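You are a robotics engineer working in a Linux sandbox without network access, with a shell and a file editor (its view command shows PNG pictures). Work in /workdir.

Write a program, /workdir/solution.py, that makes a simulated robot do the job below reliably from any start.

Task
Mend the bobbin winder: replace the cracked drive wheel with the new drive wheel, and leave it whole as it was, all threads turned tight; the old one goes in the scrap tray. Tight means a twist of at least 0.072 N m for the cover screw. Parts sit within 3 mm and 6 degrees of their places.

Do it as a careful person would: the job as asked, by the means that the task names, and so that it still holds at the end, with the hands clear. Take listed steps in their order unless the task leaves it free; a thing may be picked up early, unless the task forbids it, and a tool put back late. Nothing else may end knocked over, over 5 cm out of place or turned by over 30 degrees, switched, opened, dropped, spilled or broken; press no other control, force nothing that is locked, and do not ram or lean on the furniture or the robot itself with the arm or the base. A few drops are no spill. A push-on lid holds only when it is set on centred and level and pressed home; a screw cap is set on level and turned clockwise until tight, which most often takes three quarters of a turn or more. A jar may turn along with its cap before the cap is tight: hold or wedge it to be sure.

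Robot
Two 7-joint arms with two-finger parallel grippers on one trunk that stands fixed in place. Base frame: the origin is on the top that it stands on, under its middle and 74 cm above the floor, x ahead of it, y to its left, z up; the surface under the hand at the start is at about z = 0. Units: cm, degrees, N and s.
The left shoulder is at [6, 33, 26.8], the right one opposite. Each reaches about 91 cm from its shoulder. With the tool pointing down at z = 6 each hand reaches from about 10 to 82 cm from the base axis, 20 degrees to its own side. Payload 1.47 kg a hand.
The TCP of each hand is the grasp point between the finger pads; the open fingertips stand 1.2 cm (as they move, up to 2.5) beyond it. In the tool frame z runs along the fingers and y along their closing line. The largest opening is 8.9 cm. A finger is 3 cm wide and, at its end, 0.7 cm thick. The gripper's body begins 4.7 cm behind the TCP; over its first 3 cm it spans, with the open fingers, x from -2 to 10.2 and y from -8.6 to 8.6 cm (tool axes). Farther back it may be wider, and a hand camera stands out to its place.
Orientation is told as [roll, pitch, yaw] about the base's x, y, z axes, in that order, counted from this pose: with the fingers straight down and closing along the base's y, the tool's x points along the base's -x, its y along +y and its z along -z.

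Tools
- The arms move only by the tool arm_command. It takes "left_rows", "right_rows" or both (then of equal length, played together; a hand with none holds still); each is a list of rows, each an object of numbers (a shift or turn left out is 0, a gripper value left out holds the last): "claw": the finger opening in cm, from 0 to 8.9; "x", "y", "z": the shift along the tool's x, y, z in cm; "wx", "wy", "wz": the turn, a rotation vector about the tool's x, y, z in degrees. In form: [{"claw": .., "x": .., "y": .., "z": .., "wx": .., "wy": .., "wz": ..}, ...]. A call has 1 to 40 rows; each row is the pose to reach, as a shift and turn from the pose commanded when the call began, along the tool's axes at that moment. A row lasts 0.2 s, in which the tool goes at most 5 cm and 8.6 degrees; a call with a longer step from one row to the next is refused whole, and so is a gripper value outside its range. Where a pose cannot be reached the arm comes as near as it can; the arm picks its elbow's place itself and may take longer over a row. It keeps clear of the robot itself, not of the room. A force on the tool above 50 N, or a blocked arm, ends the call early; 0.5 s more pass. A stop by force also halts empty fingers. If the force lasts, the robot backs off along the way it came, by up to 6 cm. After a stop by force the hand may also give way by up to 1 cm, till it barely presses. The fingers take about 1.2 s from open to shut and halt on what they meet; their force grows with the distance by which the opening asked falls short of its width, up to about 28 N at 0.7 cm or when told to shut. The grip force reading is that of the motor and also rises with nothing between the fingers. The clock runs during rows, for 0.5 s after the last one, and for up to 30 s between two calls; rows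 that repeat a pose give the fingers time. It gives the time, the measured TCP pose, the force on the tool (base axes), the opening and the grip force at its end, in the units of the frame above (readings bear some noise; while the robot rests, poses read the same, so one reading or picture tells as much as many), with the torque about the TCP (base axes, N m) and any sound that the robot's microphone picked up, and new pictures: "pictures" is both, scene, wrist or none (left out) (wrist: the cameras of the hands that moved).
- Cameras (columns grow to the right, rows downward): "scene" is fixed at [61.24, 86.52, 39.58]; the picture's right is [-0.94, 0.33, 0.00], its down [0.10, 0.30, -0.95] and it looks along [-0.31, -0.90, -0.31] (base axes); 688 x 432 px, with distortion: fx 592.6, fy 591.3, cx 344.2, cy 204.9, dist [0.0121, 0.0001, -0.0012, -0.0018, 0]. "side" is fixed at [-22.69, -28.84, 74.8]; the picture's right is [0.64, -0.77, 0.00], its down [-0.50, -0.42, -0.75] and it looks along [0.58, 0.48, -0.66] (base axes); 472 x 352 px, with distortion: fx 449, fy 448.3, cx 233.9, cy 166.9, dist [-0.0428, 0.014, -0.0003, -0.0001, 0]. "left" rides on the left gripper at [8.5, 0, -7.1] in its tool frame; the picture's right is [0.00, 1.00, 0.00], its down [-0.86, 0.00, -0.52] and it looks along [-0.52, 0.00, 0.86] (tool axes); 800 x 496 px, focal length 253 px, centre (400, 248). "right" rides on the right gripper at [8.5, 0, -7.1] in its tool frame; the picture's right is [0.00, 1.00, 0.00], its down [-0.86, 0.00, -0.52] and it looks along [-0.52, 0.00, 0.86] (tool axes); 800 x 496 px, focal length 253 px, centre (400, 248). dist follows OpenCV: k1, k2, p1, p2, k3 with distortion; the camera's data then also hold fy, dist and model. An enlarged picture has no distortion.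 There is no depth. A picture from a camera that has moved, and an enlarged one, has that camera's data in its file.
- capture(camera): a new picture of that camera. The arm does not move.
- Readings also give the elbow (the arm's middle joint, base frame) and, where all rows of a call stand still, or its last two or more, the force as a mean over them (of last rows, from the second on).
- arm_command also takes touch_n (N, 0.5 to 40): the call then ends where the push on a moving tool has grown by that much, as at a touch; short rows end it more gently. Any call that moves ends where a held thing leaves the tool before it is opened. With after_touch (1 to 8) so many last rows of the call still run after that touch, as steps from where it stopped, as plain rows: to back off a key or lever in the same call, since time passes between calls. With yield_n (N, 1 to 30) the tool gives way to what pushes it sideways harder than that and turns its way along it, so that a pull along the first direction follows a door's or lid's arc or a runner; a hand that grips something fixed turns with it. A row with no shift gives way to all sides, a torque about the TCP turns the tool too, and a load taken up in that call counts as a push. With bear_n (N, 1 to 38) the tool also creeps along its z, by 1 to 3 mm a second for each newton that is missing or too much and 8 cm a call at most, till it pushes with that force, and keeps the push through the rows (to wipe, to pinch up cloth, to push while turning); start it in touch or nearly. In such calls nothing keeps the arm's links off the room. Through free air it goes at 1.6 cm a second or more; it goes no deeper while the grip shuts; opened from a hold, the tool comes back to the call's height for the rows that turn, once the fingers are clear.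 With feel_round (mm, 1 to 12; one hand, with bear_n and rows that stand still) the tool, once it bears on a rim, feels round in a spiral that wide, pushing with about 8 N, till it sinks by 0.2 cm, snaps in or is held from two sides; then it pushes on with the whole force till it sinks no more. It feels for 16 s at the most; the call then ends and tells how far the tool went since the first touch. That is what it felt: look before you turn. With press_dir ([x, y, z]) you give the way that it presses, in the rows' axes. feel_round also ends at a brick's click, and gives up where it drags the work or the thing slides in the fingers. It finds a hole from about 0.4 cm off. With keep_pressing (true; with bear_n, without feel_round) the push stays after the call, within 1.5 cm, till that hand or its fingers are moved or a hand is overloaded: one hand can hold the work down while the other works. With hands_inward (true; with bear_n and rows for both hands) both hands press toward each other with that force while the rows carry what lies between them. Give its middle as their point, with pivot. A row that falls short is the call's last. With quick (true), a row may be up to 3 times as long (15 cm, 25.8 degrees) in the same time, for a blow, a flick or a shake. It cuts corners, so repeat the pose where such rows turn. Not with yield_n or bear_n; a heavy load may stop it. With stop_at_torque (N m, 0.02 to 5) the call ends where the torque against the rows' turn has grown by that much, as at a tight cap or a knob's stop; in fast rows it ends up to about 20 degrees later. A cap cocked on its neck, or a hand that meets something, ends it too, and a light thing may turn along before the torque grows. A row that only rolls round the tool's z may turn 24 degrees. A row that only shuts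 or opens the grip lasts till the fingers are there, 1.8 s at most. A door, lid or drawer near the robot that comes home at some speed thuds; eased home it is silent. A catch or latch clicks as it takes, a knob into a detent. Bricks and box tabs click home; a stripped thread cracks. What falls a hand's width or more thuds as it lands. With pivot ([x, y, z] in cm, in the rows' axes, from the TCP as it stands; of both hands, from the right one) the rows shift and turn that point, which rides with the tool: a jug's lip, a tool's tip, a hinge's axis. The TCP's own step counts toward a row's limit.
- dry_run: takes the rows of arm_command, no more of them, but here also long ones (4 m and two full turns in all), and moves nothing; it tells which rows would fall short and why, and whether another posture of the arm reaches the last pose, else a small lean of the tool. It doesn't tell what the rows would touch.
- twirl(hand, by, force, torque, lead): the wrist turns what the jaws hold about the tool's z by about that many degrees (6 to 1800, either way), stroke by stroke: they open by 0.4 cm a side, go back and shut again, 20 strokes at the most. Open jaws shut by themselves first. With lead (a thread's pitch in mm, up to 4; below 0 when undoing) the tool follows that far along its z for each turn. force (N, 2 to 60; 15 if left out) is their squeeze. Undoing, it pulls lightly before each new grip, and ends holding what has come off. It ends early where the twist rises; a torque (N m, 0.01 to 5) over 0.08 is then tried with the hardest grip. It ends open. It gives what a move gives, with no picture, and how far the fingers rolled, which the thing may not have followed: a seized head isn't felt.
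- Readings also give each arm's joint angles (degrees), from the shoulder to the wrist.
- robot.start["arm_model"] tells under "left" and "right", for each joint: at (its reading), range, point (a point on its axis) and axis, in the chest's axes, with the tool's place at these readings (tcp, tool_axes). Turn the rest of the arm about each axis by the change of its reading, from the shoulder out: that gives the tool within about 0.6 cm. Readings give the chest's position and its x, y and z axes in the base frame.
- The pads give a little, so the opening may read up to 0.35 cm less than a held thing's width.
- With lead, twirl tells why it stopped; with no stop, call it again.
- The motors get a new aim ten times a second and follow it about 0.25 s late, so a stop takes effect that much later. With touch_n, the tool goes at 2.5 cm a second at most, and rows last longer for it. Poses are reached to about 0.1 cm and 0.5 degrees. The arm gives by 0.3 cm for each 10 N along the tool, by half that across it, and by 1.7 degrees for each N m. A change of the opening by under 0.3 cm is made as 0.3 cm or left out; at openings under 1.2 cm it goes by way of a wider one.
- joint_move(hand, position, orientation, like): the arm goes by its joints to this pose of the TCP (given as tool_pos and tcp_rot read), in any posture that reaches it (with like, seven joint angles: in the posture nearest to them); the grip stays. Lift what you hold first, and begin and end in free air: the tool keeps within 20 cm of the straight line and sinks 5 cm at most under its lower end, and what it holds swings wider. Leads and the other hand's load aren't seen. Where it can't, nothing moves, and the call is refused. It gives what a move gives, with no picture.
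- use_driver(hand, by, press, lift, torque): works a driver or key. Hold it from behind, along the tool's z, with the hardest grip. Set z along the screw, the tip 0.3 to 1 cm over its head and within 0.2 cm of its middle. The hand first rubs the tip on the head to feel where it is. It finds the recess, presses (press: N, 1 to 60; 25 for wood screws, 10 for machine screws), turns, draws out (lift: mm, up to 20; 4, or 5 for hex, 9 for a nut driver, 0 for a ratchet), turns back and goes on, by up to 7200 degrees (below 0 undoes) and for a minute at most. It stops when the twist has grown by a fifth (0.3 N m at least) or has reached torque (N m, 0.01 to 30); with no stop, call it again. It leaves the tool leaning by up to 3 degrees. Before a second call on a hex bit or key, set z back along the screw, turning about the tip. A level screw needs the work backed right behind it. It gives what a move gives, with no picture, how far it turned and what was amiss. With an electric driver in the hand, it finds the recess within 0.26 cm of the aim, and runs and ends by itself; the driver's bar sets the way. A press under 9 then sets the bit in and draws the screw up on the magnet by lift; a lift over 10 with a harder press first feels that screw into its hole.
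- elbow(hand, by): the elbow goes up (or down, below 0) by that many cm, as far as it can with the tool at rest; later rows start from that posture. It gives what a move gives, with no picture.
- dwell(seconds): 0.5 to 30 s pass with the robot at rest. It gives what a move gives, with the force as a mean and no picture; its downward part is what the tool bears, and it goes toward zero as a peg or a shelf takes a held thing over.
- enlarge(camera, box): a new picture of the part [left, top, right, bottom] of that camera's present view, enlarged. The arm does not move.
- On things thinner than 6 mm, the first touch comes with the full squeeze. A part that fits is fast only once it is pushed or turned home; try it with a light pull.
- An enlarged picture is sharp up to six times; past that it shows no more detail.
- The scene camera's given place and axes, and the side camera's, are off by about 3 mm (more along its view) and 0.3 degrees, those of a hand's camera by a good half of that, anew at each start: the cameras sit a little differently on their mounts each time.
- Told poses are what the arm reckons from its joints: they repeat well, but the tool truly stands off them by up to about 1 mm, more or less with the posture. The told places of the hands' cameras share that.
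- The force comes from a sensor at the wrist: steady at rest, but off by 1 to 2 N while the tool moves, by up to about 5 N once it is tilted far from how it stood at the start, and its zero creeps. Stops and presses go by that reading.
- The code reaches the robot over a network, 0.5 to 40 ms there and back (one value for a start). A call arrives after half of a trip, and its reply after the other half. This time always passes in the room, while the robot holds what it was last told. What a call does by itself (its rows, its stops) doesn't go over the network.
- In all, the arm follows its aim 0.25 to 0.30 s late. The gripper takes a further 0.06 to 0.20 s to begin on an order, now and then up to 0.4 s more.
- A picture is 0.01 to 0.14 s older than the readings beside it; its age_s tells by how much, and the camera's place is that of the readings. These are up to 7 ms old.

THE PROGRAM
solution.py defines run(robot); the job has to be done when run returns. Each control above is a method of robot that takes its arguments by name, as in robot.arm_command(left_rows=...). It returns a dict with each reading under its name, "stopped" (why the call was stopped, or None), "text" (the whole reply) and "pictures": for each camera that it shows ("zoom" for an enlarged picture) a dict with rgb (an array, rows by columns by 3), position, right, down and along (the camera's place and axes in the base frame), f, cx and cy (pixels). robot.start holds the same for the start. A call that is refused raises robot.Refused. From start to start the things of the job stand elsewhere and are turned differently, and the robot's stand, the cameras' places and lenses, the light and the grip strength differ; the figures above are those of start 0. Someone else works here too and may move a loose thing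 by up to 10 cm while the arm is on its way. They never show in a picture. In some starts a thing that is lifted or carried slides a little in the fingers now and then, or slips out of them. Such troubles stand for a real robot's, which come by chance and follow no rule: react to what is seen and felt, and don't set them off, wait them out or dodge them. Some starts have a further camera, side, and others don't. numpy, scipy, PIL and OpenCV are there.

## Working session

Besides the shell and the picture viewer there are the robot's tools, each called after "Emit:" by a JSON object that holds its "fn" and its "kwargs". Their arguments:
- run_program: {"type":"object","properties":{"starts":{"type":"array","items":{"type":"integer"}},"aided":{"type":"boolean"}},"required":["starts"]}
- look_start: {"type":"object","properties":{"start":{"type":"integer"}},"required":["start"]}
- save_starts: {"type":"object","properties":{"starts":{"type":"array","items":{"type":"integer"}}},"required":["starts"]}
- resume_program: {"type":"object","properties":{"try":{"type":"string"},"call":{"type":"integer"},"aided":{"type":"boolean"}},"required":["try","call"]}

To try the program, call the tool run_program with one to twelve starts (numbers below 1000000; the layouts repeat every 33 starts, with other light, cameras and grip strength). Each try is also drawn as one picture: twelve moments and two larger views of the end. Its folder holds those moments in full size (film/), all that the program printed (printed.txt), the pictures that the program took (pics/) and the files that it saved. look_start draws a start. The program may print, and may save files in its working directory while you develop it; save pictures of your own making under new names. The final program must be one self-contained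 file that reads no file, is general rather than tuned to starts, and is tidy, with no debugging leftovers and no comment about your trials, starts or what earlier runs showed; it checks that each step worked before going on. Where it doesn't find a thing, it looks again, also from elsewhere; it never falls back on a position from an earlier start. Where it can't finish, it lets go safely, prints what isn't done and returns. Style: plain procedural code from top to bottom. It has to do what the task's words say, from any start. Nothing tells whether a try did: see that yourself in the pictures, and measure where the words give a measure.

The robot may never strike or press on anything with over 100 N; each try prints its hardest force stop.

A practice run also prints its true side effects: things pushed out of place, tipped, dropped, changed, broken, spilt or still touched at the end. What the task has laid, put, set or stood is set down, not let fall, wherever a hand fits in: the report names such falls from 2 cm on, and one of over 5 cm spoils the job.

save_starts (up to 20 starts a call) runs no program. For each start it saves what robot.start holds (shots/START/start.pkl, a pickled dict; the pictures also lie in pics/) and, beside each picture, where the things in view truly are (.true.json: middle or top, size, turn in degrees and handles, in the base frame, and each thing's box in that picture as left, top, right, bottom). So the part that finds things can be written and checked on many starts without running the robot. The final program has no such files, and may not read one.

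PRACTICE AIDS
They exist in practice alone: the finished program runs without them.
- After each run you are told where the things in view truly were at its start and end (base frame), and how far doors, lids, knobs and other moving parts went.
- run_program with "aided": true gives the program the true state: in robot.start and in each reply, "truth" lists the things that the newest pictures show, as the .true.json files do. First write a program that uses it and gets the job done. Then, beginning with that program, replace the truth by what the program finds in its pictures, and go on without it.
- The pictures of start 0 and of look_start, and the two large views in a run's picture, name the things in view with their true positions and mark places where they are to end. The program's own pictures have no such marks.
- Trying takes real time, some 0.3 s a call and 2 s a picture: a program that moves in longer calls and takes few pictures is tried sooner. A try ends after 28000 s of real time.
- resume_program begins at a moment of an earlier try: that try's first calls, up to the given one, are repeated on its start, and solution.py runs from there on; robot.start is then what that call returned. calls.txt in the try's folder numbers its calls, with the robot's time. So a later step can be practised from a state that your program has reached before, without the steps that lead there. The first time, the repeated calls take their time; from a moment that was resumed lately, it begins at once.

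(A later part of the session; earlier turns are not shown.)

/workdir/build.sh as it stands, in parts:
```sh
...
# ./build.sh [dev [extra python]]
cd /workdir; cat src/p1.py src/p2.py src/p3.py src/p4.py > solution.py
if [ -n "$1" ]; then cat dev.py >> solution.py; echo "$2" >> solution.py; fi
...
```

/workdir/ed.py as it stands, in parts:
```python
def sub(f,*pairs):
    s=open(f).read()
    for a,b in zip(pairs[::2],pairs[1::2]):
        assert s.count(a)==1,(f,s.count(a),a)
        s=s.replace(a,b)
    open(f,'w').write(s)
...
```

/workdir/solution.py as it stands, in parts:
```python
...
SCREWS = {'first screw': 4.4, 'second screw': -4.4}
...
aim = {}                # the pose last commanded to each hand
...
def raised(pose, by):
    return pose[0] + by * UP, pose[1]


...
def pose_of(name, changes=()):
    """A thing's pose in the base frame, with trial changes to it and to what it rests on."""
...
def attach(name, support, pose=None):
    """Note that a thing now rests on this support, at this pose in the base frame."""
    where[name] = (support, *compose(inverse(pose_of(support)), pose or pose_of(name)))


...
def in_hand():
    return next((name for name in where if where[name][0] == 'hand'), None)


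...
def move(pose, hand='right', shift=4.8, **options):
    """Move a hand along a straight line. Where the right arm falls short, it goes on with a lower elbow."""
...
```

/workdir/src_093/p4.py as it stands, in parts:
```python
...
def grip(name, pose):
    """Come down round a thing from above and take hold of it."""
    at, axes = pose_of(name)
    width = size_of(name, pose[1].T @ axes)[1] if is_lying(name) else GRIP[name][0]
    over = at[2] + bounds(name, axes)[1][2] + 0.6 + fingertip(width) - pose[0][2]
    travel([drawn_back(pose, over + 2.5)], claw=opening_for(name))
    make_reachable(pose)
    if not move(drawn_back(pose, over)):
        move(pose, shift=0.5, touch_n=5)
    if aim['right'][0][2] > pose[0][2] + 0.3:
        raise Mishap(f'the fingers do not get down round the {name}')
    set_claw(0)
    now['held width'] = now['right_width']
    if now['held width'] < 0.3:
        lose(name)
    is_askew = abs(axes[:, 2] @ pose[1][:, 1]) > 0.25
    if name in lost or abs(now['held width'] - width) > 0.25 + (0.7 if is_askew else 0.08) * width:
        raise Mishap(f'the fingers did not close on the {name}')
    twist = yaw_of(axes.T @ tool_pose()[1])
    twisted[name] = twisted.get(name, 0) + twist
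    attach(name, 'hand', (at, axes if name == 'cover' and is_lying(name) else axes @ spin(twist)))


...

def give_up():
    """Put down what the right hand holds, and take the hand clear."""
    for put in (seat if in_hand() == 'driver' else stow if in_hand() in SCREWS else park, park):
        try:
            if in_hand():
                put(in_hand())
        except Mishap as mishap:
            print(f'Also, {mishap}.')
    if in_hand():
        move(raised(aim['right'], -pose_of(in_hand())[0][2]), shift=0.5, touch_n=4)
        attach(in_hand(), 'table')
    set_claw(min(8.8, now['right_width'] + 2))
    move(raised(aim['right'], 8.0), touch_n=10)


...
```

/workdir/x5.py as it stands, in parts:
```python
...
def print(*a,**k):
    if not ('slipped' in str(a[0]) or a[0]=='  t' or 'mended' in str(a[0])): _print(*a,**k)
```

Emit:
{"fn": "run_program", "kwargs": {"starts": [172,173,174,181,182,187,188,190,191,192,193,194]}}

```text
start 172: the program ran to its end; ended at 815 s after 644 calls; force stops 0; side effects: none; picture: runs/094_start172/film.png
truly, at the start (base frame, cm): bobbin winder middle [34.6, -14.1, 5.5], turned -24.0 degrees; new drive wheel middle [26.5, -37.1, 1.1], turned -106.0 degrees; wheel cover middle [31.9, -12.9, 6.9], turned -24.0 degrees; bobbin middle [31.9, -12.9, 10.0], turned -24.0 degrees; cover screw middle [27.8, -11.1, 8.0], turned -24.0 degrees; cover screw middle [35.9, -14.7, 8.0], turned -24.0 degrees; bobbin collar middle [31.9, -12.9, 9.0], turned -24.0 degrees; scrap top [15.3, -1.0, 0.4], turned -49.0 degrees; cross screwdriver middle [52.8, -33.6, 7.8], turned -51.0 degrees; leaflet middle [54.8, -2.1, 13.3], turned -44.0 degrees; scrap tray middle [15.3, -1.0, 1.1], turned -49.0 degrees
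truly, at the end (base frame, cm): bobbin winder middle [34.5, -14.2, 5.5], turned -24.0 degrees; new drive wheel middle [31.7, -13.0, 6.9], turned -139.0 degrees; wheel cover middle [31.7, -13.0, 6.9], turned -25.0 degrees; bobbin middle [31.7, -13.0, 10.0], turned -28.0 degrees; cover screw middle [27.7, -11.2, 8.0], turned -29.0 degrees; cover screw middle [35.7, -14.7, 8.0], turned 65.0 degrees; bobbin collar middle [31.7, -13.0, 9.0], turned 8.0 degrees; cracked drive wheel middle [15.5, -1.2, 1.5], turned 36.0 degrees; scrap top [15.3, -1.0, 0.4], turned -49.0 degrees; leaflet middle [54.8, -2.1, 13.3], turned -44.0 degrees; scrap tray middle [15.3, -1.0, 1.1], turned -49.0 degrees; cross screwdriver middle [52.7, -33.8, 7.8], turned -50.0 degrees
Trying again: the fingers did not close on the new wheel.
  t 365.3 step 8
The bobbin winder is mended.
t 815.3 cpu 56

start 173: the program ran to its end; ended at 734 s after 576 calls; force stops 0; side effects: none; picture: runs/094_start173/film.png
truly, at the start (base frame, cm): bobbin winder middle [34.6, -17.0, 5.5], turned -3.0 degrees; new drive wheel middle [38.2, -45.8, 1.1], turned 40.0 degrees; wheel cover middle [31.6, -16.8, 6.9], turned -3.0 degrees; bobbin middle [31.6, -16.8, 10.0], turned -3.0 degrees; cover screw middle [27.2, -16.6, 8.0], turned -3.0 degrees; cover screw middle [36.0, -17.0, 8.0], turned -3.0 degrees; bobbin collar middle [31.6, -16.8, 9.0], turned -3.0 degrees; scrap top [16.9, -3.8, 0.4], turned -58.0 degrees; cross screwdriver middle [51.2, -29.6, 7.8], turned -42.0 degrees; leaflet middle [47.0, 11.9, 13.3], turned -39.0 degrees; scrap tray middle [16.9, -3.8, 1.1], turned -58.0 degrees
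truly, at the end (base frame, cm): bobbin winder middle [34.6, -17.0, 5.5], turned -2.0 degrees; new drive wheel middle [31.6, -16.9, 6.9], turned 85.0 degrees; wheel cover middle [31.5, -16.8, 6.9], turned -3.0 degrees; bobbin middle [31.6, -16.8, 10.0], turned 15.0 degrees; cover screw middle [27.2, -16.7, 8.0], turned 6.0 degrees; cover screw middle [36.0, -17.0, 8.0], turned 64.0 degrees; bobbin collar middle [31.6, -16.8, 9.0], turned 58.0 degrees; cracked drive wheel middle [16.9, -3.7, 1.5], turned 35.0 degrees; scrap top [17.0, -3.7, 0.4], turned -58.0 degrees; cross screwdriver middle [50.8, -29.7, 7.8], turned -42.0 degrees; scrap tray middle [17.0, -3.7, 1.1], turned -58.0 degrees; leaflet middle [47.0, 11.9, 13.3], turned -39.0 degrees
The bobbin winder is mended.
t 734.1 cpu 36

start 174: the program ran to its end; ended at 749 s after 575 calls; force stops 0; side effects: none; picture: runs/094_start174/film.png
truly, at the start (base frame, cm): bobbin winder middle [20.2, -21.0, 5.5], turned -74.0 degrees; new drive wheel middle [32.8, -12.4, 1.1], turned 27.0 degrees; wheel cover middle [19.3, -18.1, 6.9], turned -74.0 degrees; bobbin middle [19.3, -18.1, 10.0], turned -74.0 degrees; cover screw middle [18.1, -13.9, 8.0], turned -74.0 degrees; cover screw middle [20.5, -22.3, 8.0], turned -74.0 degrees; bobbin collar middle [19.3, -18.1, 9.0], turned -74.0 degrees; scrap top [28.2, 1.5, 0.4], turned 137.0 degrees; cross screwdriver middle [52.0, -28.2, 7.8], turned -45.0 degrees; leaflet middle [57.4, -1.3, 13.3], turned -49.0 degrees; scrap tray middle [28.2, 1.5, 1.1], turned 137.0 degrees
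truly, at the end (base frame, cm): bobbin winder middle [20.2, -21.0, 5.5], turned -74.0 degrees; new drive wheel middle [19.4, -18.1, 6.9], turned 68.0 degrees; wheel cover middle [19.4, -18.2, 6.9], turned -74.0 degrees; bobbin middle [19.4, -18.1, 10.0], turned -64.0 degrees; cover screw middle [18.1, -13.9, 8.0], turned -15.0 degrees; cover screw middle [20.6, -22.3, 8.0], turned 26.0 degrees; bobbin collar middle [19.3, -18.1, 9.0], turned 65.0 degrees; cracked drive wheel middle [28.4, 1.4, 1.5], turned -96.0 degrees; scrap top [28.2, 1.6, 0.4], turned 137.0 degrees; scrap tray middle [28.2, 1.6, 1.1], turned 137.0 degrees; cross screwdriver middle [51.9, -28.2, 7.8], turned -45.0 degrees; leaflet middle [57.4, -1.3, 13.3], turned -49.0 degrees
The bobbin winder is mended.
t 748.7 cpu 40

start 181: the program ran to its end; ended at 792 s after 570 calls; force stops 0; side effects: none; picture: runs/094_start181/film.png
truly, at the start (base frame, cm): bobbin winder middle [20.0, -18.9, 5.5], turned -92.0 degrees; new drive wheel middle [35.0, -32.3, 1.1], turned 44.0 degrees; wheel cover middle [20.1, -15.9, 6.9], turned -92.0 degrees; bobbin middle [20.1, -15.9, 10.0], turned -92.0 degrees; cover screw middle [20.3, -11.5, 8.0], turned -92.0 degrees; cover screw middle [19.9, -20.3, 8.0], turned -92.0 degrees; bobbin collar middle [20.1, -15.9, 9.0], turned -92.0 degrees; scrap top [26.7, 8.9, 0.4], turned -70.0 degrees; cross screwdriver middle [50.2, -32.8, 7.8], turned -51.0 degrees; leaflet middle [54.6, -9.0, 13.3], turned -42.0 degrees; scrap tray middle [26.7, 8.9, 1.1], turned -70.0 degrees
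truly, at the end (base frame, cm): bobbin winder middle [20.0, -18.9, 5.5], turned -92.0 degrees; new drive wheel middle [20.1, -16.0, 6.9], turned 107.0 degrees; wheel cover middle [20.1, -15.8, 6.9], turned -93.0 degrees; bobbin middle [20.1, -16.0, 10.0], turned -85.0 degrees; cover screw middle [20.3, -11.5, 8.0], turned -15.0 degrees; cover screw middle [20.0, -20.3, 8.0], turned -25.0 degrees; bobbin collar middle [20.1, -15.9, 9.0], turned 74.0 degrees; cracked drive wheel middle [26.5, 8.9, 1.5], turned -96.0 degrees; scrap top [26.7, 8.9, 0.4], turned -70.0 degrees; scrap tray middle [26.7, 8.9, 1.1], turned -70.0 degrees; cross screwdriver middle [50.1, -32.6, 7.8], turned -50.0 degrees; leaflet middle [54.6, -9.0, 13.3], turned -42.0 degrees
The bobbin winder is mended.
t 792.3 cpu 105

start 182: the program ran to its end; ended at 851 s after 635 calls; force stops 0; side effects: none; picture: runs/094_start182/film.png
truly, at the start (base frame, cm): bobbin winder middle [15.1, -19.0, 5.5], turned -25.0 degrees; new drive wheel middle [35.4, -14.0, 1.1], turned -37.0 degrees; wheel cover middle [12.4, -17.7, 6.9], turned -25.0 degrees; bobbin middle [12.4, -17.7, 10.0], turned -25.0 degrees; cover screw middle [8.4, -15.9, 8.0], turned -25.0 degrees; bobbin collar middle [12.4, -17.7, 9.0], turned -25.0 degrees; scrap top [21.1, 5.4, 0.4], turned 44.0 degrees; cross screwdriver middle [46.7, -30.5, 7.8], turned -51.0 degrees; leaflet middle [48.8, 3.6, 13.3], turned -55.0 degrees; scrap tray middle [21.1, 5.4, 1.1], turned 44.0 degrees
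truly, at the end (base frame, cm): bobbin winder middle [15.2, -19.1, 5.5], turned -25.0 degrees; new drive wheel middle [12.5, -17.8, 6.9], turned 53.0 degrees; wheel cover middle [12.5, -17.7, 6.9], turned -25.0 degrees; bobbin middle [12.5, -17.8, 10.0], turned -31.0 degrees; cover screw middle [8.5, -16.0, 8.0], turned 54.0 degrees; cover screw middle [16.5, -19.7, 8.0], turned 70.0 degrees; bobbin collar middle [12.5, -17.8, 9.0], turned -103.0 degrees; cracked drive wheel middle [21.2, 5.5, 1.5], turned -76.0 degrees; scrap top [21.1, 5.4, 0.4], turned 44.0 degrees; scrap tray middle [21.1, 5.4, 1.1], turned 44.0 degrees; cross screwdriver middle [46.9, -30.5, 7.8], turned -51.0 degrees; leaflet middle [48.8, 3.6, 13.3], turned -55.0 degrees
Trying again: the fingers did not close on the collar.
  t 781.8 step 17
The bobbin winder is mended.
t 851.4 cpu 80

start 187: the program ran to its end; ended at 783 s after 598 calls; force stops 0; side effects: none; picture: runs/094_start187/film.png
truly, at the start (base frame, cm): bobbin winder middle [20.1, -17.4, 5.5], turned -63.0 degrees; new drive wheel middle [5.8, -45.8, 1.1], turned 128.0 degrees; wheel cover middle [18.7, -14.7, 6.9], turned -63.0 degrees; bobbin middle [18.7, -14.7, 10.0], turned -63.0 degrees; cover screw middle [16.7, -10.8, 8.0], turned -63.0 degrees; cover screw middle [20.7, -18.7, 8.0], turned -63.0 degrees; bobbin collar middle [18.7, -14.7, 9.0], turned -63.0 degrees; scrap top [18.8, 3.2, 0.4], turned -63.0 degrees; leaflet middle [47.0, -10.6, 13.3], turned -103.0 degrees; cross screwdriver middle [27.5, -44.7, 7.8], turned -84.0 degrees; scrap tray middle [18.8, 3.2, 1.1], turned -63.0 degrees
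truly, at the end (base frame, cm): bobbin winder middle [20.1, -17.5, 5.5], turned -63.0 degrees; new drive wheel middle [18.7, -14.9, 6.9], turned -61.0 degrees; wheel cover middle [18.7, -15.0, 6.9], turned -64.0 degrees; bobbin middle [18.7, -14.9, 10.0], turned -68.0 degrees; cover screw middle [16.7, -11.0, 8.0], turned 39.0 degrees; cover screw middle [20.7, -18.8, 8.0], turned 43.0 degrees; bobbin collar middle [18.7, -14.9, 9.0], turned 28.0 degrees; cracked drive wheel middle [18.7, 3.0, 1.5], turned -75.0 degrees; scrap top [18.8, 3.2, 0.4], turned -63.0 degrees; scrap tray middle [18.8, 3.2, 1.1], turned -63.0 degrees; leaflet middle [47.0, -10.6, 13.3], turned -103.0 degrees; cross screwdriver middle [27.5, -44.5, 7.8], turned -84.0 degrees
The bobbin winder is mended.
t 783.4 cpu 54

start 188: the program ran to its end; ended at 777 s after 573 calls; force stops 0; side effects: none; picture: runs/094_start188/film.png
truly, at the start (base frame, cm): bobbin winder middle [32.5, -20.4, 5.5], turned -15.0 degrees; new drive wheel middle [30.4, -39.7, 1.1], turned 95.0 degrees; wheel cover middle [29.6, -19.6, 6.9], turned -15.0 degrees; bobbin middle [29.6, -19.6, 10.0], turned -15.0 degrees; cover screw middle [25.3, -18.5, 8.0], turned -15.0 degrees; cover screw middle [33.8, -20.8, 8.0], turned -15.0 degrees; bobbin collar middle [29.6, -19.6, 9.0], turned -15.0 degrees; scrap top [15.1, -3.6, 0.4], turned -82.0 degrees; leaflet middle [50.1, 0.1, 13.3], turned -50.0 degrees; cross screwdriver middle [51.9, -35.7, 7.8], turned -46.0 degrees; scrap tray middle [15.1, -3.6, 1.1], turned -82.0 degrees
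truly, at the end (base frame, cm): bobbin winder middle [32.5, -20.5, 5.5], turned -15.0 degrees; new drive wheel middle [29.6, -19.7, 6.9], turned 125.0 degrees; wheel cover middle [29.5, -19.6, 6.9], turned -15.0 degrees; bobbin middle [29.5, -19.7, 10.0], turned -10.0 degrees; cover screw middle [25.3, -18.6, 8.0], turned 64.0 degrees; cover screw middle [33.8, -20.8, 8.0], turned 71.0 degrees; bobbin collar middle [29.6, -19.7, 9.0], turned 42.0 degrees; cracked drive wheel middle [15.2, -3.6, 1.5], turned 35.0 degrees; scrap top [15.1, -3.6, 0.4], turned -82.0 degrees; cross screwdriver middle [52.0, -35.9, 7.8], turned -46.0 degrees; leaflet middle [50.1, 0.1, 13.3], turned -50.0 degrees; scrap tray middle [15.1, -3.6, 1.1], turned -82.0 degrees
The bobbin winder is mended.
t 777.2 cpu 83

start 190: the program ran to its end; ended at 738 s after 573 calls; force stops 0; side effects: none; picture: runs/094_start190/film.png
truly, at the start (base frame, cm): bobbin winder middle [26.2, -22.7, 5.5], turned -91.0 degrees; new drive wheel middle [40.9, -39.8, 1.1], turned -127.0 degrees; wheel cover middle [26.3, -19.7, 6.9], turned -91.0 degrees; bobbin middle [26.3, -19.7, 10.0], turned -91.0 degrees; cover screw middle [26.4, -15.3, 8.0], turned -91.0 degrees; cover screw middle [26.2, -24.1, 8.0], turned -91.0 degrees; bobbin collar middle [26.3, -19.7, 9.0], turned -91.0 degrees; scrap top [15.2, -1.9, 0.4], turned -12.0 degrees; cross screwdriver middle [51.1, -30.9, 7.8], turned -42.0 degrees; leaflet middle [50.7, -9.6, 13.3], turned -50.0 degrees; scrap tray middle [15.2, -1.9, 1.1], turned -12.0 degrees
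truly, at the end (base frame, cm): bobbin winder middle [26.2, -22.8, 5.5], turned -92.0 degrees; new drive wheel middle [26.3, -19.8, 6.9], turned -64.0 degrees; wheel cover middle [26.3, -19.8, 6.9], turned -93.0 degrees; bobbin middle [26.3, -19.8, 10.0], turned -82.0 degrees; cover screw middle [26.4, -15.4, 8.0], turned -63.0 degrees; cover screw middle [26.2, -24.2, 8.0], turned 7.0 degrees; bobbin collar middle [26.3, -19.8, 9.0], turned -3.0 degrees; cracked drive wheel middle [15.4, -1.8, 1.5], turned -76.0 degrees; scrap top [15.2, -1.9, 0.4], turned -12.0 degrees; cross screwdriver middle [50.9, -31.3, 7.8], turned -42.0 degrees; leaflet middle [50.7, -9.6, 13.3], turned -50.0 degrees; scrap tray middle [15.2, -1.9, 1.1], turned -12.0 degrees
The bobbin winder is mended.
t 737.8 cpu 40

start 191: the program ran to its end; ended at 745 s after 592 calls; force stops 0; side effects: none; picture: runs/094_start191/film.png
truly, at the start (base frame, cm): bobbin winder middle [31.2, -15.1, 5.5], turned -64.0 degrees; new drive wheel middle [14.4, -12.4, 1.1], turned 126.0 degrees; wheel cover middle [29.8, -12.5, 6.9], turned -64.0 degrees; bobbin middle [29.8, -12.5, 10.0], turned -64.0 degrees; cover screw middle [27.9, -8.5, 8.0], turned -64.0 degrees; cover screw middle [31.8, -16.4, 8.0], turned -64.0 degrees; bobbin collar middle [29.8, -12.5, 9.0], turned -64.0 degrees; scrap top [17.3, 8.5, 0.4], turned -52.0 degrees; leaflet middle [53.1, -9.2, 13.3], turned -83.0 degrees; cross screwdriver middle [30.3, -42.5, 7.8], turned -84.0 degrees; scrap tray middle [17.3, 8.5, 1.1], turned -52.0 degrees
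truly, at the end (base frame, cm): bobbin winder middle [31.1, -15.2, 5.5], turned -63.0 degrees; new drive wheel middle [29.7, -12.5, 6.9], turned 139.0 degrees; wheel cover middle [29.7, -12.4, 6.9], turned -63.0 degrees; bobbin middle [29.7, -12.5, 10.0], turned -45.0 degrees; cover screw middle [27.7, -8.6, 8.0], turned -20.0 degrees; cover screw middle [31.7, -16.4, 8.0], turned 14.0 degrees; bobbin collar middle [29.7, -12.5, 9.0], turned 1.0 degrees; cracked drive wheel middle [17.3, 8.5, 1.5], turned -84.0 degrees; scrap top [17.3, 8.6, 0.4], turned -52.0 degrees; leaflet middle [53.1, -9.2, 13.3], turned -83.0 degrees; cross screwdriver middle [29.9, -42.5, 7.8], turned -90.0 degrees; scrap tray middle [17.3, 8.6, 1.1], turned -52.0 degrees
Trying again: the old wheel slipped out of the fingers.
  t 345.5 step 7
The bobbin winder is mended.
t 745.3 cpu 40

start 192: the program ran to its end; ended at 760 s after 585 calls; force stops 0; side effects: none; picture: runs/094_start192/film.png
truly, at the start (base frame, cm): bobbin winder middle [33.6, -5.0, 5.5], turned -44.0 degrees; new drive wheel middle [13.3, -15.9, 1.1], turned -30.0 degrees; wheel cover middle [31.4, -2.9, 6.9], turned -44.0 degrees; bobbin middle [31.4, -2.9, 10.0], turned -44.0 degrees; cover screw middle [28.3, 0.2, 8.0], turned -44.0 degrees; cover screw middle [34.6, -5.9, 8.0], turned -44.0 degrees; bobbin collar middle [31.4, -2.8, 9.0], turned -44.0 degrees; scrap top [13.7, 10.1, 0.4], turned -16.0 degrees; cross screwdriver middle [51.6, -27.5, 7.8], turned -45.0 degrees; leaflet middle [56.3, 4.5, 13.3], turned -41.0 degrees; scrap tray middle [13.7, 10.1, 1.1], turned -16.0 degrees
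truly, at the end (base frame, cm): bobbin winder middle [33.6, -5.0, 5.5], turned -44.0 degrees; new drive wheel middle [31.4, -2.9, 6.9], turned -80.0 degrees; wheel cover middle [31.4, -2.9, 6.9], turned -45.0 degrees; bobbin middle [31.4, -2.9, 10.0], turned -128.0 degrees; cover screw middle [28.3, 0.2, 8.0], turned 3.0 degrees; cover screw middle [34.6, -5.9, 8.0], turned -14.0 degrees; bobbin collar middle [31.4, -2.9, 9.0], turned 19.0 degrees; cracked drive wheel middle [13.6, 9.9, 1.5], turned -75.0 degrees; scrap top [13.7, 10.1, 0.4], turned -16.0 degrees; leaflet middle [56.3, 4.5, 13.3], turned -41.0 degrees; scrap tray middle [13.7, 10.1, 1.1], turned -16.0 degrees; cross screwdriver middle [51.4, -27.6, 7.8], turned -38.0 degrees
The bobbin winder is mended.
t 759.6 cpu 56

start 193: the program ran to its end; ended at 769 s after 573 calls; force stops 0; side effects: none; picture: runs/094_start193/film.png
truly, at the start (base frame, cm): bobbin winder middle [23.9, -16.6, 5.5], turned -64.0 degrees; new drive wheel middle [32.0, -34.6, 1.1], turned -85.0 degrees; wheel cover middle [22.6, -13.9, 6.9], turned -64.0 degrees; bobbin middle [22.6, -13.9, 10.0], turned -64.0 degrees; cover screw middle [20.6, -10.0, 8.0], turned -64.0 degrees; cover screw middle [24.5, -17.9, 8.0], turned -64.0 degrees; bobbin collar middle [22.6, -13.9, 9.0], turned -64.0 degrees; scrap top [18.5, 6.8, 0.4], turned -56.0 degrees; leaflet middle [50.7, -8.9, 13.3], turned -95.0 degrees; cross screwdriver middle [26.0, -45.1, 7.8], turned -88.0 degrees; scrap tray middle [18.5, 6.8, 1.1], turned -56.0 degrees
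truly, at the end (base frame, cm): bobbin winder middle [23.8, -16.7, 5.5], turned -63.0 degrees; wheel cover middle [22.3, -14.0, 6.9], turned -64.0 degrees; bobbin middle [22.5, -14.0, 10.0], turned -69.0 degrees; cover screw middle [20.5, -10.1, 8.0], turned 16.0 degrees; cover screw middle [24.4, -17.9, 8.0], turned 30.0 degrees; bobbin collar middle [22.4, -14.0, 9.0], turned 69.0 degrees; cracked drive wheel middle [18.8, 6.6, 1.5], turned -77.0 degrees; scrap top [18.5, 6.8, 0.4], turned -56.0 degrees; scrap tray middle [18.5, 6.8, 1.1], turned -56.0 degrees; leaflet middle [50.7, -8.9, 13.3], turned -95.0 degrees; cross screwdriver middle [25.6, -45.2, 7.8], turned -88.0 degrees
The bobbin winder is mended.
t 768.8 cpu 42

start 194: the program ran to its end; ended at 774 s after 626 calls; force stops 0; side effects: none; picture: runs/094_start194/film.png
truly, at the start (base frame, cm): bobbin winder middle [22.9, -14.9, 5.5], turned -17.0 degrees; new drive wheel middle [16.7, -31.3, 1.1], turned -167.0 degrees; wheel cover middle [20.1, -14.0, 6.9], turned -17.0 degrees; bobbin middle [20.1, -14.0, 10.0], turned -17.0 degrees; cover screw middle [15.9, -12.7, 8.0], turned -17.0 degrees; bobbin collar middle [20.1, -14.0, 9.0], turned -17.0 degrees; scrap top [12.3, 9.3, 0.4], turned -66.0 degrees; leaflet middle [50.7, -2.8, 13.3], turned -60.0 degrees; cross screwdriver middle [49.9, -27.4, 7.8], turned -46.0 degrees
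truly, at the end (base frame, cm): bobbin winder middle [22.9, -14.9, 5.5], turned -18.0 degrees; new drive wheel middle [20.1, -14.0, 6.9], turned -111.0 degrees; wheel cover middle [20.0, -14.0, 6.9], turned -18.0 degrees; bobbin middle [20.1, -14.0, 10.0], turned -6.0 degrees; cover screw middle [15.9, -12.7, 8.0], turned 28.0 degrees; cover screw middle [24.3, -15.3, 8.0], turned 38.0 degrees; bobbin collar middle [20.1, -14.0, 9.0], turned 65.0 degrees; cracked drive wheel middle [12.2, 9.2, 1.5], turned 57.0 degrees; scrap top [12.3, 9.4, 0.4], turned -66.0 degrees; scrap tray middle [12.3, 9.4, 1.1], turned -66.0 degrees; cross screwdriver middle [49.8, -27.4, 7.8], turned -43.0 degrees; leaflet middle [50.7, -2.8, 13.3], turned -60.0 degrees
Trying again: the fingers did not close on the new wheel.
  t 362.8 step 8
Trying again: the new wheel slipped out of the fingers.
  t 385.6 step 8
The bobbin winder is mended.
t 774.4 cpu 58
```

```bash
cd /workdir && python3 - <<'E'
from ed import sub
sub('src/p4.py', '''def give_up():
    """Put down what the right hand holds, and take the hand clear."""
    for put in (seat if in_hand() == 'driver' else stow if in_hand() in SCREWS else park, park):
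''', '''def lower(name):
    """Let the held thing down onto whatever is under it."""
    move(raised(aim['right'], -pose_of(name)[0][2]), shift=0.5, touch_n=4)
    attach(name, 'table')


def give_up():
    """Put down what the right hand holds, and take the hand clear."""
    for put in (seat if in_hand() == 'driver' else stow if in_hand() in SCREWS else park, park, lower):
''')
sub('src/p4.py', '''    if in_hand():
        move(raised(aim['right'], -pose_of(in_hand())[0][2]), shift=0.5, touch_n=4)
        attach(in_hand(), 'table')
    set_claw''', '''    set_claw''')
E
./build.sh && python3 - <<'E'
import ast, collections
src=open('/workdir/solution.py').read(); t=ast.parse(src)
loads=collections.Counter(n.id for n in ast.walk(t) if isinstance(n,ast.Name) and isinstance(n.ctx,ast.Load))
for n in t.body:
    names=[n.name] if isinstance(n,(ast.FunctionDef,ast.ClassDef)) else [x.id for a in getattr(n,'targets',[]) for x in ast.walk(a) if isinstance(x,ast.Name)]
    for x in names:
        if not loads[x] and x!='run': print('unused global',x)
for f in t.body:
    if isinstance(f,ast.FunctionDef):
        st={n.id for n in ast.walk(f) if isinstance(n,ast.Name) and isinstance(n.ctx,ast.Store)}|{a.arg for n in ast.walk(f) if isinstance(n,ast.arguments) for a in n.args}
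        ld={n.id for n in ast.walk(f) if isinstance(n,ast.Name) and isinstance(n.ctx,ast.Load)}
        u=st-ld-{'_'}
        if u: print(f.name,u)
print(max(map(len,src.split('\n'))))
E
grep -n "open(\|pickle\|truth\|import \|imwrite\|save" solution.py | head; grep -n "measured winder\|> seat new" runs/094_start193/log.txt | awk '$2>340 && $2<440' | cut -c1-160; grep "'new wheel'" runs/094_start193/log.txt | tail -4 | cut -c1-200
```

```text
1962 solution.py
120
7:import itertools
9:import cv2
10:import numpy as np
11:from scipy.spatial.transform import Rotation
256: 341.2 #244   measured winder True [ 22.53 -13.94  -0.04] -63.8 [4.9, 4.9] []
282: 372.1 #277   measured winder True [ 22.51 -13.93  -0.03] -63.9 [4.9, 4.9] []
304: 401.5 #302   measured winder True [ 22.5  -13.95  -0.03] -63.7 [4.9, 4.9] []
330: 430.3 #328   measured winder True [ 22.5  -14.    -0.04] -63.7 [4.9, 1.94] []
 726.3 #528   fit 060_winder [0. 0. 0.] {'winder': 0.85, 'new wheel': 0.0, 'body': 1.0, 'cover': 0.92, 'first screw': 0.78, 'second screw': 0.94, 'all': 0.89, 'count': 331.0} ('winder', array([-0.04, 
 736.9 #541   fit 063_winder [0. 0. 0.] {'winder': 0.88, 'new wheel': 0.0, 'body': 1.0, 'cover': 0.93, 'collar': 0.88, 'first screw': 0.77, 'second screw': 0.95, 'all': 0.9, 'count': 428.0} ('winder',
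 746.2 #548   fit 064_winder [0. 0. 0.] {'winder': 0.91, 'new wheel': 0.0, 'body': 1.0, 'cover': 0.95, 'collar': 0.88, 'first screw': 0.77, 'second screw': 0.94, 'all': 0.91, 'count': 447.0} ('winder'
 758.6 #563   fit 066_winder [0. 0. 0.] {'winder': 0.91, 'new wheel': 0.0, 'body': 1.0, 'cover': 0.94, 'collar': 0.91, 'first screw': 0.8, 'second screw': 0.97, 'all': 0.92, 'count': 432.0} ('cover', 
```

Emit:
{"fn": "run_program", "kwargs": {"starts": [195,196,197,198,199,200,201,202,203,204,205,206]}}

```text
start 195: the program ran to its end; ended at 816 s after 608 calls; force stops 0; side effects: none; picture: runs/095_start195/film.png
truly, at the start (base frame, cm): bobbin winder middle [18.7, -0.3, 5.5], turned -48.0 degrees; new drive wheel middle [2.3, -14.5, 1.1], turned -156.0 degrees; wheel cover middle [16.7, 1.9, 6.9], turned -48.0 degrees; bobbin middle [16.7, 1.9, 10.0], turned -48.0 degrees; cover screw middle [13.7, 5.2, 8.0], turned -48.0 degrees; bobbin collar middle [16.7, 1.9, 9.0], turned -48.0 degrees; scrap top [26.2, 25.3, 0.4], turned -79.0 degrees; cross screwdriver middle [31.4, -19.7, 7.8], turned -85.0 degrees; leaflet middle [49.9, 12.7, 13.3], turned -100.0 degrees; scrap tray middle [26.2, 25.3, 1.1], turned -79.0 degrees
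truly, at the end (base frame, cm): bobbin winder middle [18.6, -0.5, 5.5], turned -47.0 degrees; new drive wheel middle [16.6, 1.7, 6.9], turned -129.0 degrees; wheel cover middle [16.5, 1.8, 6.9], turned -48.0 degrees; bobbin middle [16.5, 1.7, 10.0], turned -35.0 degrees; cover screw middle [13.6, 5.0, 8.0], turned 20.0 degrees; cover screw middle [19.5, -1.5, 8.0], turned 25.0 degrees; bobbin collar middle [16.6, 1.7, 9.0], turned 68.0 degrees; cracked drive wheel middle [26.2, 25.1, 1.5], turned -76.0 degrees; scrap top [26.2, 25.3, 0.4], turned -79.0 degrees; cross screwdriver middle [31.0, -19.6, 7.8], turned -80.0 degrees; scrap tray middle [26.2, 25.3, 1.1], turned -79.0 degrees; leaflet middle [49.9, 12.7, 13.3], turned -100.0 degrees
The bobbin winder is mended.

start 196: the program ran to its end; ended at 784 s after 573 calls; force stops 0; side effects: none; picture: runs/095_start196/film.png
truly, at the start (base frame, cm): bobbin winder middle [23.6, -19.5, 5.5], turned -99.0 degrees; new drive wheel middle [28.4, -38.7, 1.1], turned 54.0 degrees; wheel cover middle [24.1, -16.5, 6.9], turned -99.0 degrees; bobbin middle [24.1, -16.5, 10.0], turned -99.0 degrees; cover screw middle [24.7, -12.2, 8.0], turned -99.0 degrees; cover screw middle [23.4, -20.9, 8.0], turned -99.0 degrees; bobbin collar middle [24.1, -16.5, 9.0], turned -99.0 degrees; scrap top [14.7, 6.2, 0.4], turned -65.0 degrees; leaflet middle [49.4, -5.0, 13.3], turned -60.0 degrees; cross screwdriver middle [48.3, -32.7, 7.8], turned -51.0 degrees; scrap tray middle [14.7, 6.2, 1.1], turned -65.0 degrees
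truly, at the end (base frame, cm): bobbin winder middle [23.6, -19.5, 5.5], turned -99.0 degrees; new drive wheel middle [24.1, -16.5, 6.9], turned 130.0 degrees; wheel cover middle [24.1, -16.6, 6.9], turned -99.0 degrees; bobbin middle [24.1, -16.6, 10.0], turned -101.0 degrees; cover screw middle [24.8, -12.2, 8.0], turned -54.0 degrees; cover screw middle [23.4, -20.9, 8.0], turned -85.0 degrees; bobbin collar middle [24.1, -16.6, 9.0], turned 6.0 degrees; cracked drive wheel middle [14.7, 6.2, 1.5], turned -75.0 degrees; scrap top [14.7, 6.2, 0.4], turned -65.0 degrees; leaflet middle [49.4, -5.0, 13.3], turned -60.0 degrees; cross screwdriver middle [48.2, -32.6, 7.8], turned -49.0 degrees; scrap tray middle [14.7, 6.2, 1.1], turned -65.0 degrees
The bobbin winder is mended.

start 197: the program ran to its end; ended at 754 s after 587 calls; force stops 0; side effects: none; picture: runs/095_start197/film.png
truly, at the start (base frame, cm): bobbin winder middle [23.7, -20.1, 5.5], turned -96.0 degrees; new drive wheel middle [44.8, -17.6, 1.1], turned -48.0 degrees; wheel cover middle [24.0, -17.1, 6.9], turned -96.0 degrees; bobbin middle [24.0, -17.1, 10.0], turned -96.0 degrees; cover screw middle [24.4, -12.8, 8.0], turned -96.0 degrees; cover screw middle [23.5, -21.5, 8.0], turned -96.0 degrees; bobbin collar middle [24.0, -17.1, 9.0], turned -96.0 degrees; scrap top [23.4, 9.6, 0.4], turned -59.0 degrees; leaflet middle [59.4, -7.5, 13.3], turned -55.0 degrees; cross screwdriver middle [52.3, -31.7, 7.8], turned -48.0 degrees; scrap tray middle [23.4, 9.6, 1.1], turned -59.0 degrees
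truly, at the end (base frame, cm): bobbin winder middle [23.7, -20.1, 5.5], turned -96.0 degrees; new drive wheel middle [24.0, -17.1, 6.9], turned 18.0 degrees; wheel cover middle [24.0, -17.0, 6.9], turned -97.0 degrees; bobbin middle [24.0, -17.2, 10.0], turned -96.0 degrees; cover screw middle [24.4, -12.8, 8.0], turned -38.0 degrees; cover screw middle [23.5, -21.5, 8.0], turned -80.0 degrees; bobbin collar middle [24.0, -17.1, 9.0], turned 43.0 degrees; cracked drive wheel middle [23.6, 9.6, 1.5], turned -76.0 degrees; scrap top [23.4, 9.7, 0.4], turned -60.0 degrees; cross screwdriver middle [52.1, -32.0, 7.8], turned -53.0 degrees; scrap tray middle [23.4, 9.7, 1.1], turned -60.0 degrees; leaflet middle [59.4, -7.5, 13.3], turned -55.0 degrees
Trying again: the fingers did not close on the new wheel.
The bobbin winder is mended.

start 198: the program ran to its end; ended at 58 s after 130 calls; force stops 0; side effects: none; picture: runs/095_start198/film.png
truly, at the start (base frame, cm): bobbin winder middle [18.6, 1.2, 5.5], turned -88.0 degrees; new drive wheel middle [41.3, 9.1, 1.1], turned -4.0 degrees; wheel cover middle [18.5, 4.2, 6.9], turned -88.0 degrees; bobbin middle [18.5, 4.2, 10.0], turned -88.0 degrees; cover screw middle [18.4, 8.6, 8.0], turned -88.0 degrees; cover screw middle [18.6, -0.2, 8.0], turned -88.0 degrees; bobbin collar middle [18.5, 4.2, 9.0], turned -88.0 degrees; scrap top [35.8, 27.7, 0.4], turned -109.0 degrees; leaflet middle [56.7, 11.9, 13.3], turned -93.0 degrees; cross screwdriver middle [34.1, -24.1, 7.8], turned -90.0 degrees; scrap tray middle [35.8, 27.7, 1.1], turned -109.0 degrees
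truly, at the end (base frame, cm): bobbin winder middle [18.6, 1.2, 5.5], turned -88.0 degrees; new drive wheel middle [41.3, 9.1, 1.1], turned -4.0 degrees; wheel cover middle [18.5, 4.2, 6.9], turned -88.0 degrees; bobbin middle [18.5, 4.2, 10.0], turned -88.0 degrees; cover screw middle [18.4, 8.6, 8.0], turned -88.0 degrees; cover screw middle [18.6, -0.2, 8.0], turned -88.0 degrees; bobbin collar middle [18.5, 4.2, 9.0], turned -88.0 degrees; scrap top [35.8, 27.7, 0.4], turned -109.0 degrees; cross screwdriver middle [34.1, -24.1, 7.8], turned -90.0 degrees
Trying again: the hand cannot get at the winder.
Trying again: the hand cannot get at the winder.
Trying again: the hand cannot get at the winder.
Trying again: the hand cannot get at the winder.
Trying again: the hand cannot get at the winder.
Stopped: the hand cannot get at the winder. Not done: measure the winder; take the bobbin off; pull the collar off; take the first screw out; take the second screw out; take the cover off; lay the cracked wheel in the scrap tray; fit the new wheel; put the cover on; put the second screw in; put the first screw in; run the first screw in; run the second screw in; tighten the first screw; tighten the second screw; put the screwdriver back; put the collar on; press the collar home; put the bobbin on.

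start 199: the program ran to its end; ended at 782 s after 574 calls; force stops 0; side effects: none; picture: runs/095_start199/film.png
truly, at the start (base frame, cm): bobbin winder middle [31.4, -21.0, 5.5], turned -55.0 degrees; new drive wheel middle [36.6, -41.3, 1.1], turned -155.0 degrees; wheel cover middle [29.7, -18.5, 6.9], turned -55.0 degrees; bobbin middle [29.7, -18.5, 10.0], turned -55.0 degrees; cover screw middle [27.2, -14.9, 8.0], turned -55.0 degrees; cover screw middle [32.2, -22.1, 8.0], turned -55.0 degrees; bobbin collar middle [29.7, -18.5, 9.0], turned -55.0 degrees; scrap top [11.2, -7.8, 0.4], turned -83.0 degrees; cross screwdriver middle [53.9, -33.4, 7.8], turned -47.0 degrees; leaflet middle [57.1, -1.5, 13.3], turned -51.0 degrees; scrap tray middle [11.2, -7.8, 1.1], turned -83.0 degrees
truly, at the end (base frame, cm): bobbin winder middle [31.4, -20.9, 5.5], turned -55.0 degrees; new drive wheel middle [29.7, -18.5, 6.9], turned -166.0 degrees; wheel cover middle [29.8, -18.5, 6.9], turned -56.0 degrees; bobbin middle [29.7, -18.5, 10.0], turned -49.0 degrees; cover screw middle [27.2, -14.8, 8.0], turned 2.0 degrees; cover screw middle [32.2, -22.1, 8.0], turned 5.0 degrees; bobbin collar middle [29.7, -18.4, 9.0], turned -8.0 degrees; cracked drive wheel middle [11.0, -7.8, 1.5], turned 56.0 degrees; scrap top [11.2, -7.8, 0.4], turned -83.0 degrees; cross screwdriver middle [53.7, -33.7, 7.8], turned -47.0 degrees; scrap tray middle [11.2, -7.8, 1.1], turned -83.0 degrees; leaflet middle [57.1, -1.5, 13.3], turned -51.0 degrees
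The bobbin winder is mended.

start 200: the program ran to its end; ended at 835 s after 612 calls; force stops 0; side effects: none; picture: runs/095_start200/film.png
truly, at the start (base frame, cm): bobbin winder middle [14.2, -17.8, 5.5], turned -50.0 degrees; new drive wheel middle [24.4, -4.5, 1.1], turned -119.0 degrees; wheel cover middle [12.2, -15.5, 6.9], turned -50.0 degrees; bobbin middle [12.2, -15.5, 10.0], turned -50.0 degrees; cover screw middle [9.4, -12.2, 8.0], turned -50.0 degrees; cover screw middle [15.1, -18.9, 8.0], turned -50.0 degrees; bobbin collar middle [12.2, -15.5, 9.0], turned -50.0 degrees; leaflet middle [49.7, 3.1, 13.3], turned -35.0 degrees; cross screwdriver middle [49.2, -31.6, 7.8], turned -45.0 degrees; scrap tray middle [16.5, 3.5, 1.1], turned -30.0 degrees
truly, at the end (base frame, cm): bobbin winder middle [14.0, -18.0, 5.5], turned -50.0 degrees; new drive wheel middle [12.1, -15.7, 6.9], turned -75.0 degrees; wheel cover middle [12.1, -15.8, 6.9], turned -51.0 degrees; bobbin middle [12.1, -15.6, 10.0], turned -39.0 degrees; cover screw middle [9.3, -12.3, 8.0], turned 18.0 degrees; cover screw middle [14.9, -19.0, 8.0], turned 29.0 degrees; bobbin collar middle [12.1, -15.7, 9.0], turned 33.0 degrees; scrap top [16.5, 3.6, 0.4], turned -30.0 degrees; scrap tray middle [16.5, 3.6, 1.1], turned -30.0 degrees; leaflet middle [49.7, 3.1, 13.3], turned -35.0 degrees; cross screwdriver middle [48.9, -31.8, 7.8], turned -43.0 degrees
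The bobbin winder is mended.

start 201: the program ran to its end; ended at 820 s after 630 calls; force stops 0; side effects: none; picture: runs/095_start201/film.png
truly, at the start (base frame, cm): bobbin winder middle [31.3, -11.2, 5.5], turned -47.0 degrees; new drive wheel middle [28.4, -32.7, 1.1], turned 72.0 degrees; wheel cover middle [29.2, -9.0, 6.9], turned -47.0 degrees; bobbin middle [29.2, -9.0, 10.0], turned -47.0 degrees; cover screw middle [26.3, -5.8, 8.0], turned -47.0 degrees; cover screw middle [32.2, -12.3, 8.0], turned -47.0 degrees; bobbin collar middle [29.2, -9.0, 9.0], turned -47.0 degrees; scrap top [15.6, -16.6, 0.4], turned -53.0 degrees; leaflet middle [51.2, 4.9, 13.3], turned -44.0 degrees; cross screwdriver middle [51.9, -30.0, 7.8], turned -41.0 degrees; scrap tray middle [15.6, -16.6, 1.1], turned -53.0 degrees
truly, at the end (base frame, cm): bobbin winder middle [31.2, -11.2, 5.5], turned -47.0 degrees; new drive wheel middle [29.2, -9.1, 6.9], turned 179.0 degrees; wheel cover middle [29.2, -9.1, 6.9], turned -48.0 degrees; bobbin middle [29.2, -9.0, 10.0], turned -28.0 degrees; cover screw middle [26.2, -5.8, 8.0], turned 6.0 degrees; cover screw middle [32.2, -12.3, 8.0], turned 98.0 degrees; bobbin collar middle [29.2, -9.0, 9.0], turned -4.0 degrees; cracked drive wheel middle [15.5, -16.7, 1.5], turned -97.0 degrees; scrap top [15.6, -16.6, 0.4], turned -53.0 degrees; scrap tray middle [15.6, -16.6, 1.1], turned -53.0 degrees; leaflet middle [51.2, 4.9, 13.3], turned -44.0 degrees; cross screwdriver middle [52.0, -30.0, 7.8], turned -30.0 degrees
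Trying again: the hand cannot get at the winder.
The bobbin winder is mended.

start 202: the program ran to its end; ended at 765 s after 594 calls; force stops 0; side effects: none; picture: runs/095_start202/film.png
truly, at the start (base frame, cm): bobbin winder middle [26.6, -24.9, 5.5], turned 7.0 degrees; new drive wheel middle [43.4, -45.5, 1.1], turned -72.0 degrees; wheel cover middle [23.6, -25.3, 6.9], turned 7.0 degrees; bobbin middle [23.6, -25.3, 10.0], turned 7.0 degrees; cover screw middle [19.3, -25.9, 8.0], turned 7.0 degrees; cover screw middle [28.0, -24.7, 8.0], turned 7.0 degrees; bobbin collar middle [23.6, -25.3, 9.0], turned 7.0 degrees; scrap top [12.9, -6.0, 0.4], turned -13.0 degrees; leaflet middle [51.4, -1.7, 13.3], turned -37.0 degrees; cross screwdriver middle [57.4, -30.6, 7.8], turned -41.0 degrees; scrap tray middle [12.9, -6.0, 1.1], turned -13.0 degrees
truly, at the end (base frame, cm): bobbin winder middle [26.6, -25.1, 5.5], turned 8.0 degrees; new drive wheel middle [23.6, -25.5, 6.9], turned -19.0 degrees; wheel cover middle [23.5, -25.4, 6.9], turned 8.0 degrees; bobbin middle [23.6, -25.5, 10.0], turned 18.0 degrees; cover screw middle [19.2, -26.1, 8.0], turned 57.0 degrees; cover screw middle [28.0, -24.9, 8.0], turned 78.0 degrees; bobbin collar middle [23.6, -25.5, 9.0], turned 57.0 degrees; cracked drive wheel middle [12.9, -5.9, 1.5], turned 60.0 degrees; scrap top [12.9, -6.0, 0.4], turned -13.0 degrees; scrap tray middle [12.9, -6.0, 1.1], turned -13.0 degrees; leaflet middle [51.4, -1.7, 13.3], turned -37.0 degrees; cross screwdriver middle [57.5, -30.8, 7.8], turned -39.0 degrees
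The bobbin winder is mended.

start 203: the program ran to its end; ended at 772 s after 596 calls; force stops 0; side effects: none; picture: runs/095_start203/film.png
truly, at the start (base frame, cm): bobbin winder middle [29.6, -14.6, 5.5], turned -23.0 degrees; new drive wheel middle [12.5, -40.7, 1.1], turned 105.0 degrees; wheel cover middle [26.9, -13.5, 6.9], turned -23.0 degrees; bobbin middle [26.9, -13.5, 10.0], turned -23.0 degrees; cover screw middle [22.8, -11.7, 8.0], turned -23.0 degrees; cover screw middle [30.9, -15.2, 8.0], turned -23.0 degrees; bobbin collar middle [26.9, -13.5, 9.0], turned -23.0 degrees; scrap top [18.8, 5.2, 0.4], turned -63.0 degrees; leaflet middle [51.2, -0.8, 13.3], turned -58.0 degrees; cross screwdriver middle [44.9, -35.2, 7.8], turned -52.0 degrees; scrap tray middle [18.8, 5.2, 1.1], turned -63.0 degrees
truly, at the end (base frame, cm): bobbin winder middle [29.7, -14.8, 5.5], turned -23.0 degrees; new drive wheel middle [26.9, -13.6, 6.9], turned 101.0 degrees; wheel cover middle [26.8, -13.5, 6.9], turned -23.0 degrees; bobbin middle [26.9, -13.6, 10.0], turned -27.0 degrees; cover screw middle [22.8, -11.9, 8.0], turned 36.0 degrees; cover screw middle [31.0, -15.3, 8.0], turned 45.0 degrees; bobbin collar middle [26.9, -13.6, 9.0], turned 22.0 degrees; cracked drive wheel middle [18.9, 5.5, 1.5], turned 36.0 degrees; scrap top [18.8, 5.3, 0.4], turned -63.0 degrees; cross screwdriver middle [44.8, -35.2, 7.8], turned -51.0 degrees; leaflet middle [51.2, -0.8, 13.3], turned -58.0 degrees; scrap tray middle [18.8, 5.3, 1.1], turned -63.0 degrees
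The bobbin winder is mended.

start 204: the program ran to its end; ended at 736 s after 573 calls; force stops 0; side effects: none; picture: runs/095_start204/film.png
truly, at the start (base frame, cm): bobbin winder middle [31.5, -20.8, 5.5], turned -6.0 degrees; new drive wheel middle [36.5, -39.7, 1.1], turned -48.0 degrees; wheel cover middle [28.5, -20.5, 6.9], turned -6.0 degrees; bobbin middle [28.5, -20.5, 10.0], turned -6.0 degrees; cover screw middle [24.1, -20.0, 8.0], turned -6.0 degrees; cover screw middle [32.9, -21.0, 8.0], turned -6.0 degrees; bobbin collar middle [28.5, -20.5, 9.0], turned -6.0 degrees; scrap top [31.4, 3.1, 0.4], turned -20.0 degrees; cross screwdriver middle [59.7, -30.0, 7.8], turned -39.0 degrees; scrap tray middle [31.4, 3.1, 1.1], turned -20.0 degrees; leaflet middle [58.2, 4.4, 13.3], turned -38.0 degrees
truly, at the end (base frame, cm): bobbin winder middle [31.4, -20.9, 5.5], turned -6.0 degrees; new drive wheel middle [28.4, -20.6, 6.9], turned -5.0 degrees; wheel cover middle [28.3, -20.6, 6.9], turned -6.0 degrees; bobbin middle [28.5, -20.6, 10.0], turned 5.0 degrees; cover screw middle [24.0, -20.2, 8.0], turned 46.0 degrees; cover screw middle [32.8, -21.0, 8.0], turned 86.0 degrees; bobbin collar middle [28.4, -20.6, 9.0], turned 52.0 degrees; cracked drive wheel middle [31.4, 3.2, 1.5], turned 36.0 degrees; scrap top [31.4, 3.2, 0.4], turned -20.0 degrees; scrap tray middle [31.4, 3.2, 1.1], turned -20.0 degrees; cross screwdriver middle [59.6, -29.9, 7.8], turned -30.0 degrees; leaflet middle [58.2, 4.4, 13.3], turned -38.0 degrees
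The bobbin winder is mended.

start 205: the program ran to its end; ended at 792 s after 573 calls; force stops 0; side effects: none; picture: runs/095_start205/film.png
truly, at the start (base frame, cm): bobbin winder middle [34.6, -14.1, 5.5], turned -24.0 degrees; new drive wheel middle [26.5, -37.1, 1.1], turned -106.0 degrees; wheel cover middle [31.9, -12.9, 6.9], turned -24.0 degrees; bobbin middle [31.9, -12.9, 10.0], turned -24.0 degrees; cover screw middle [27.8, -11.1, 8.0], turned -24.0 degrees; cover screw middle [35.9, -14.7, 8.0], turned -24.0 degrees; bobbin collar middle [31.9, -12.9, 9.0], turned -24.0 degrees; scrap top [15.3, -1.0, 0.4], turned -49.0 degrees; cross screwdriver middle [52.8, -33.6, 7.8], turned -51.0 degrees; leaflet middle [54.8, -2.1, 13.3], turned -44.0 degrees; scrap tray middle [15.3, -1.0, 1.1], turned -49.0 degrees
truly, at the end (base frame, cm): bobbin winder middle [34.5, -14.1, 5.5], turned -24.0 degrees; new drive wheel middle [31.8, -12.9, 6.9], turned -86.0 degrees; wheel cover middle [31.7, -12.9, 6.9], turned -25.0 degrees; bobbin middle [31.8, -12.9, 10.0], turned -30.0 degrees; cover screw middle [27.8, -11.1, 8.0], turned 45.0 degrees; cover screw middle [35.8, -14.7, 8.0], turned 79.0 degrees; bobbin collar middle [31.8, -12.9, 9.0], turned 5.0 degrees; cracked drive wheel middle [15.5, -1.1, 1.5], turned 36.0 degrees; scrap top [15.3, -1.0, 0.4], turned -49.0 degrees; leaflet middle [54.8, -2.1, 13.3], turned -44.0 degrees; scrap tray middle [15.3, -1.0, 1.1], turned -49.0 degrees; cross screwdriver middle [52.7, -33.5, 7.8], turned -47.0 degrees
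The bobbin winder is mended.

start 206: the program ran to its end; ended at 787 s after 597 calls; force stops 0; side effects: none; picture: runs/095_start206/film.png
truly, at the start (base frame, cm): bobbin winder middle [34.6, -17.0, 5.5], turned -3.0 degrees; new drive wheel middle [38.2, -45.8, 1.1], turned 40.0 degrees; wheel cover middle [31.6, -16.8, 6.9], turned -3.0 degrees; bobbin middle [31.6, -16.8, 10.0], turned -3.0 degrees; cover screw middle [27.2, -16.6, 8.0], turned -3.0 degrees; cover screw middle [36.0, -17.0, 8.0], turned -3.0 degrees; bobbin collar middle [31.6, -16.8, 9.0], turned -3.0 degrees; scrap top [16.9, -3.8, 0.4], turned -58.0 degrees; cross screwdriver middle [51.2, -29.6, 7.8], turned -42.0 degrees; leaflet middle [47.0, 11.9, 13.3], turned -39.0 degrees; scrap tray middle [16.9, -3.8, 1.1], turned -58.0 degrees
truly, at the end (base frame, cm): bobbin winder middle [34.6, -17.0, 5.5], turned -3.0 degrees; new drive wheel middle [31.7, -16.9, 6.9], turned 83.0 degrees; wheel cover middle [31.5, -16.8, 6.9], turned -3.0 degrees; bobbin middle [31.6, -16.9, 10.0], turned 14.0 degrees; cover screw middle [27.2, -16.7, 8.0], turned 15.0 degrees; cover screw middle [36.0, -17.1, 8.0], turned 65.0 degrees; bobbin collar middle [31.6, -16.9, 9.0], turned 16.0 degrees; cracked drive wheel middle [17.0, -3.7, 1.5], turned 36.0 degrees; scrap top [17.0, -3.7, 0.4], turned -58.0 degrees; cross screwdriver middle [51.4, -29.7, 7.8], turned -42.0 degrees; scrap tray middle [17.0, -3.7, 1.1], turned -58.0 degrees; leaflet middle [47.0, 11.9, 13.3], turned -39.0 degrees
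Trying again: the fingers did not close on the collar.
The bobbin winder is mended.
```

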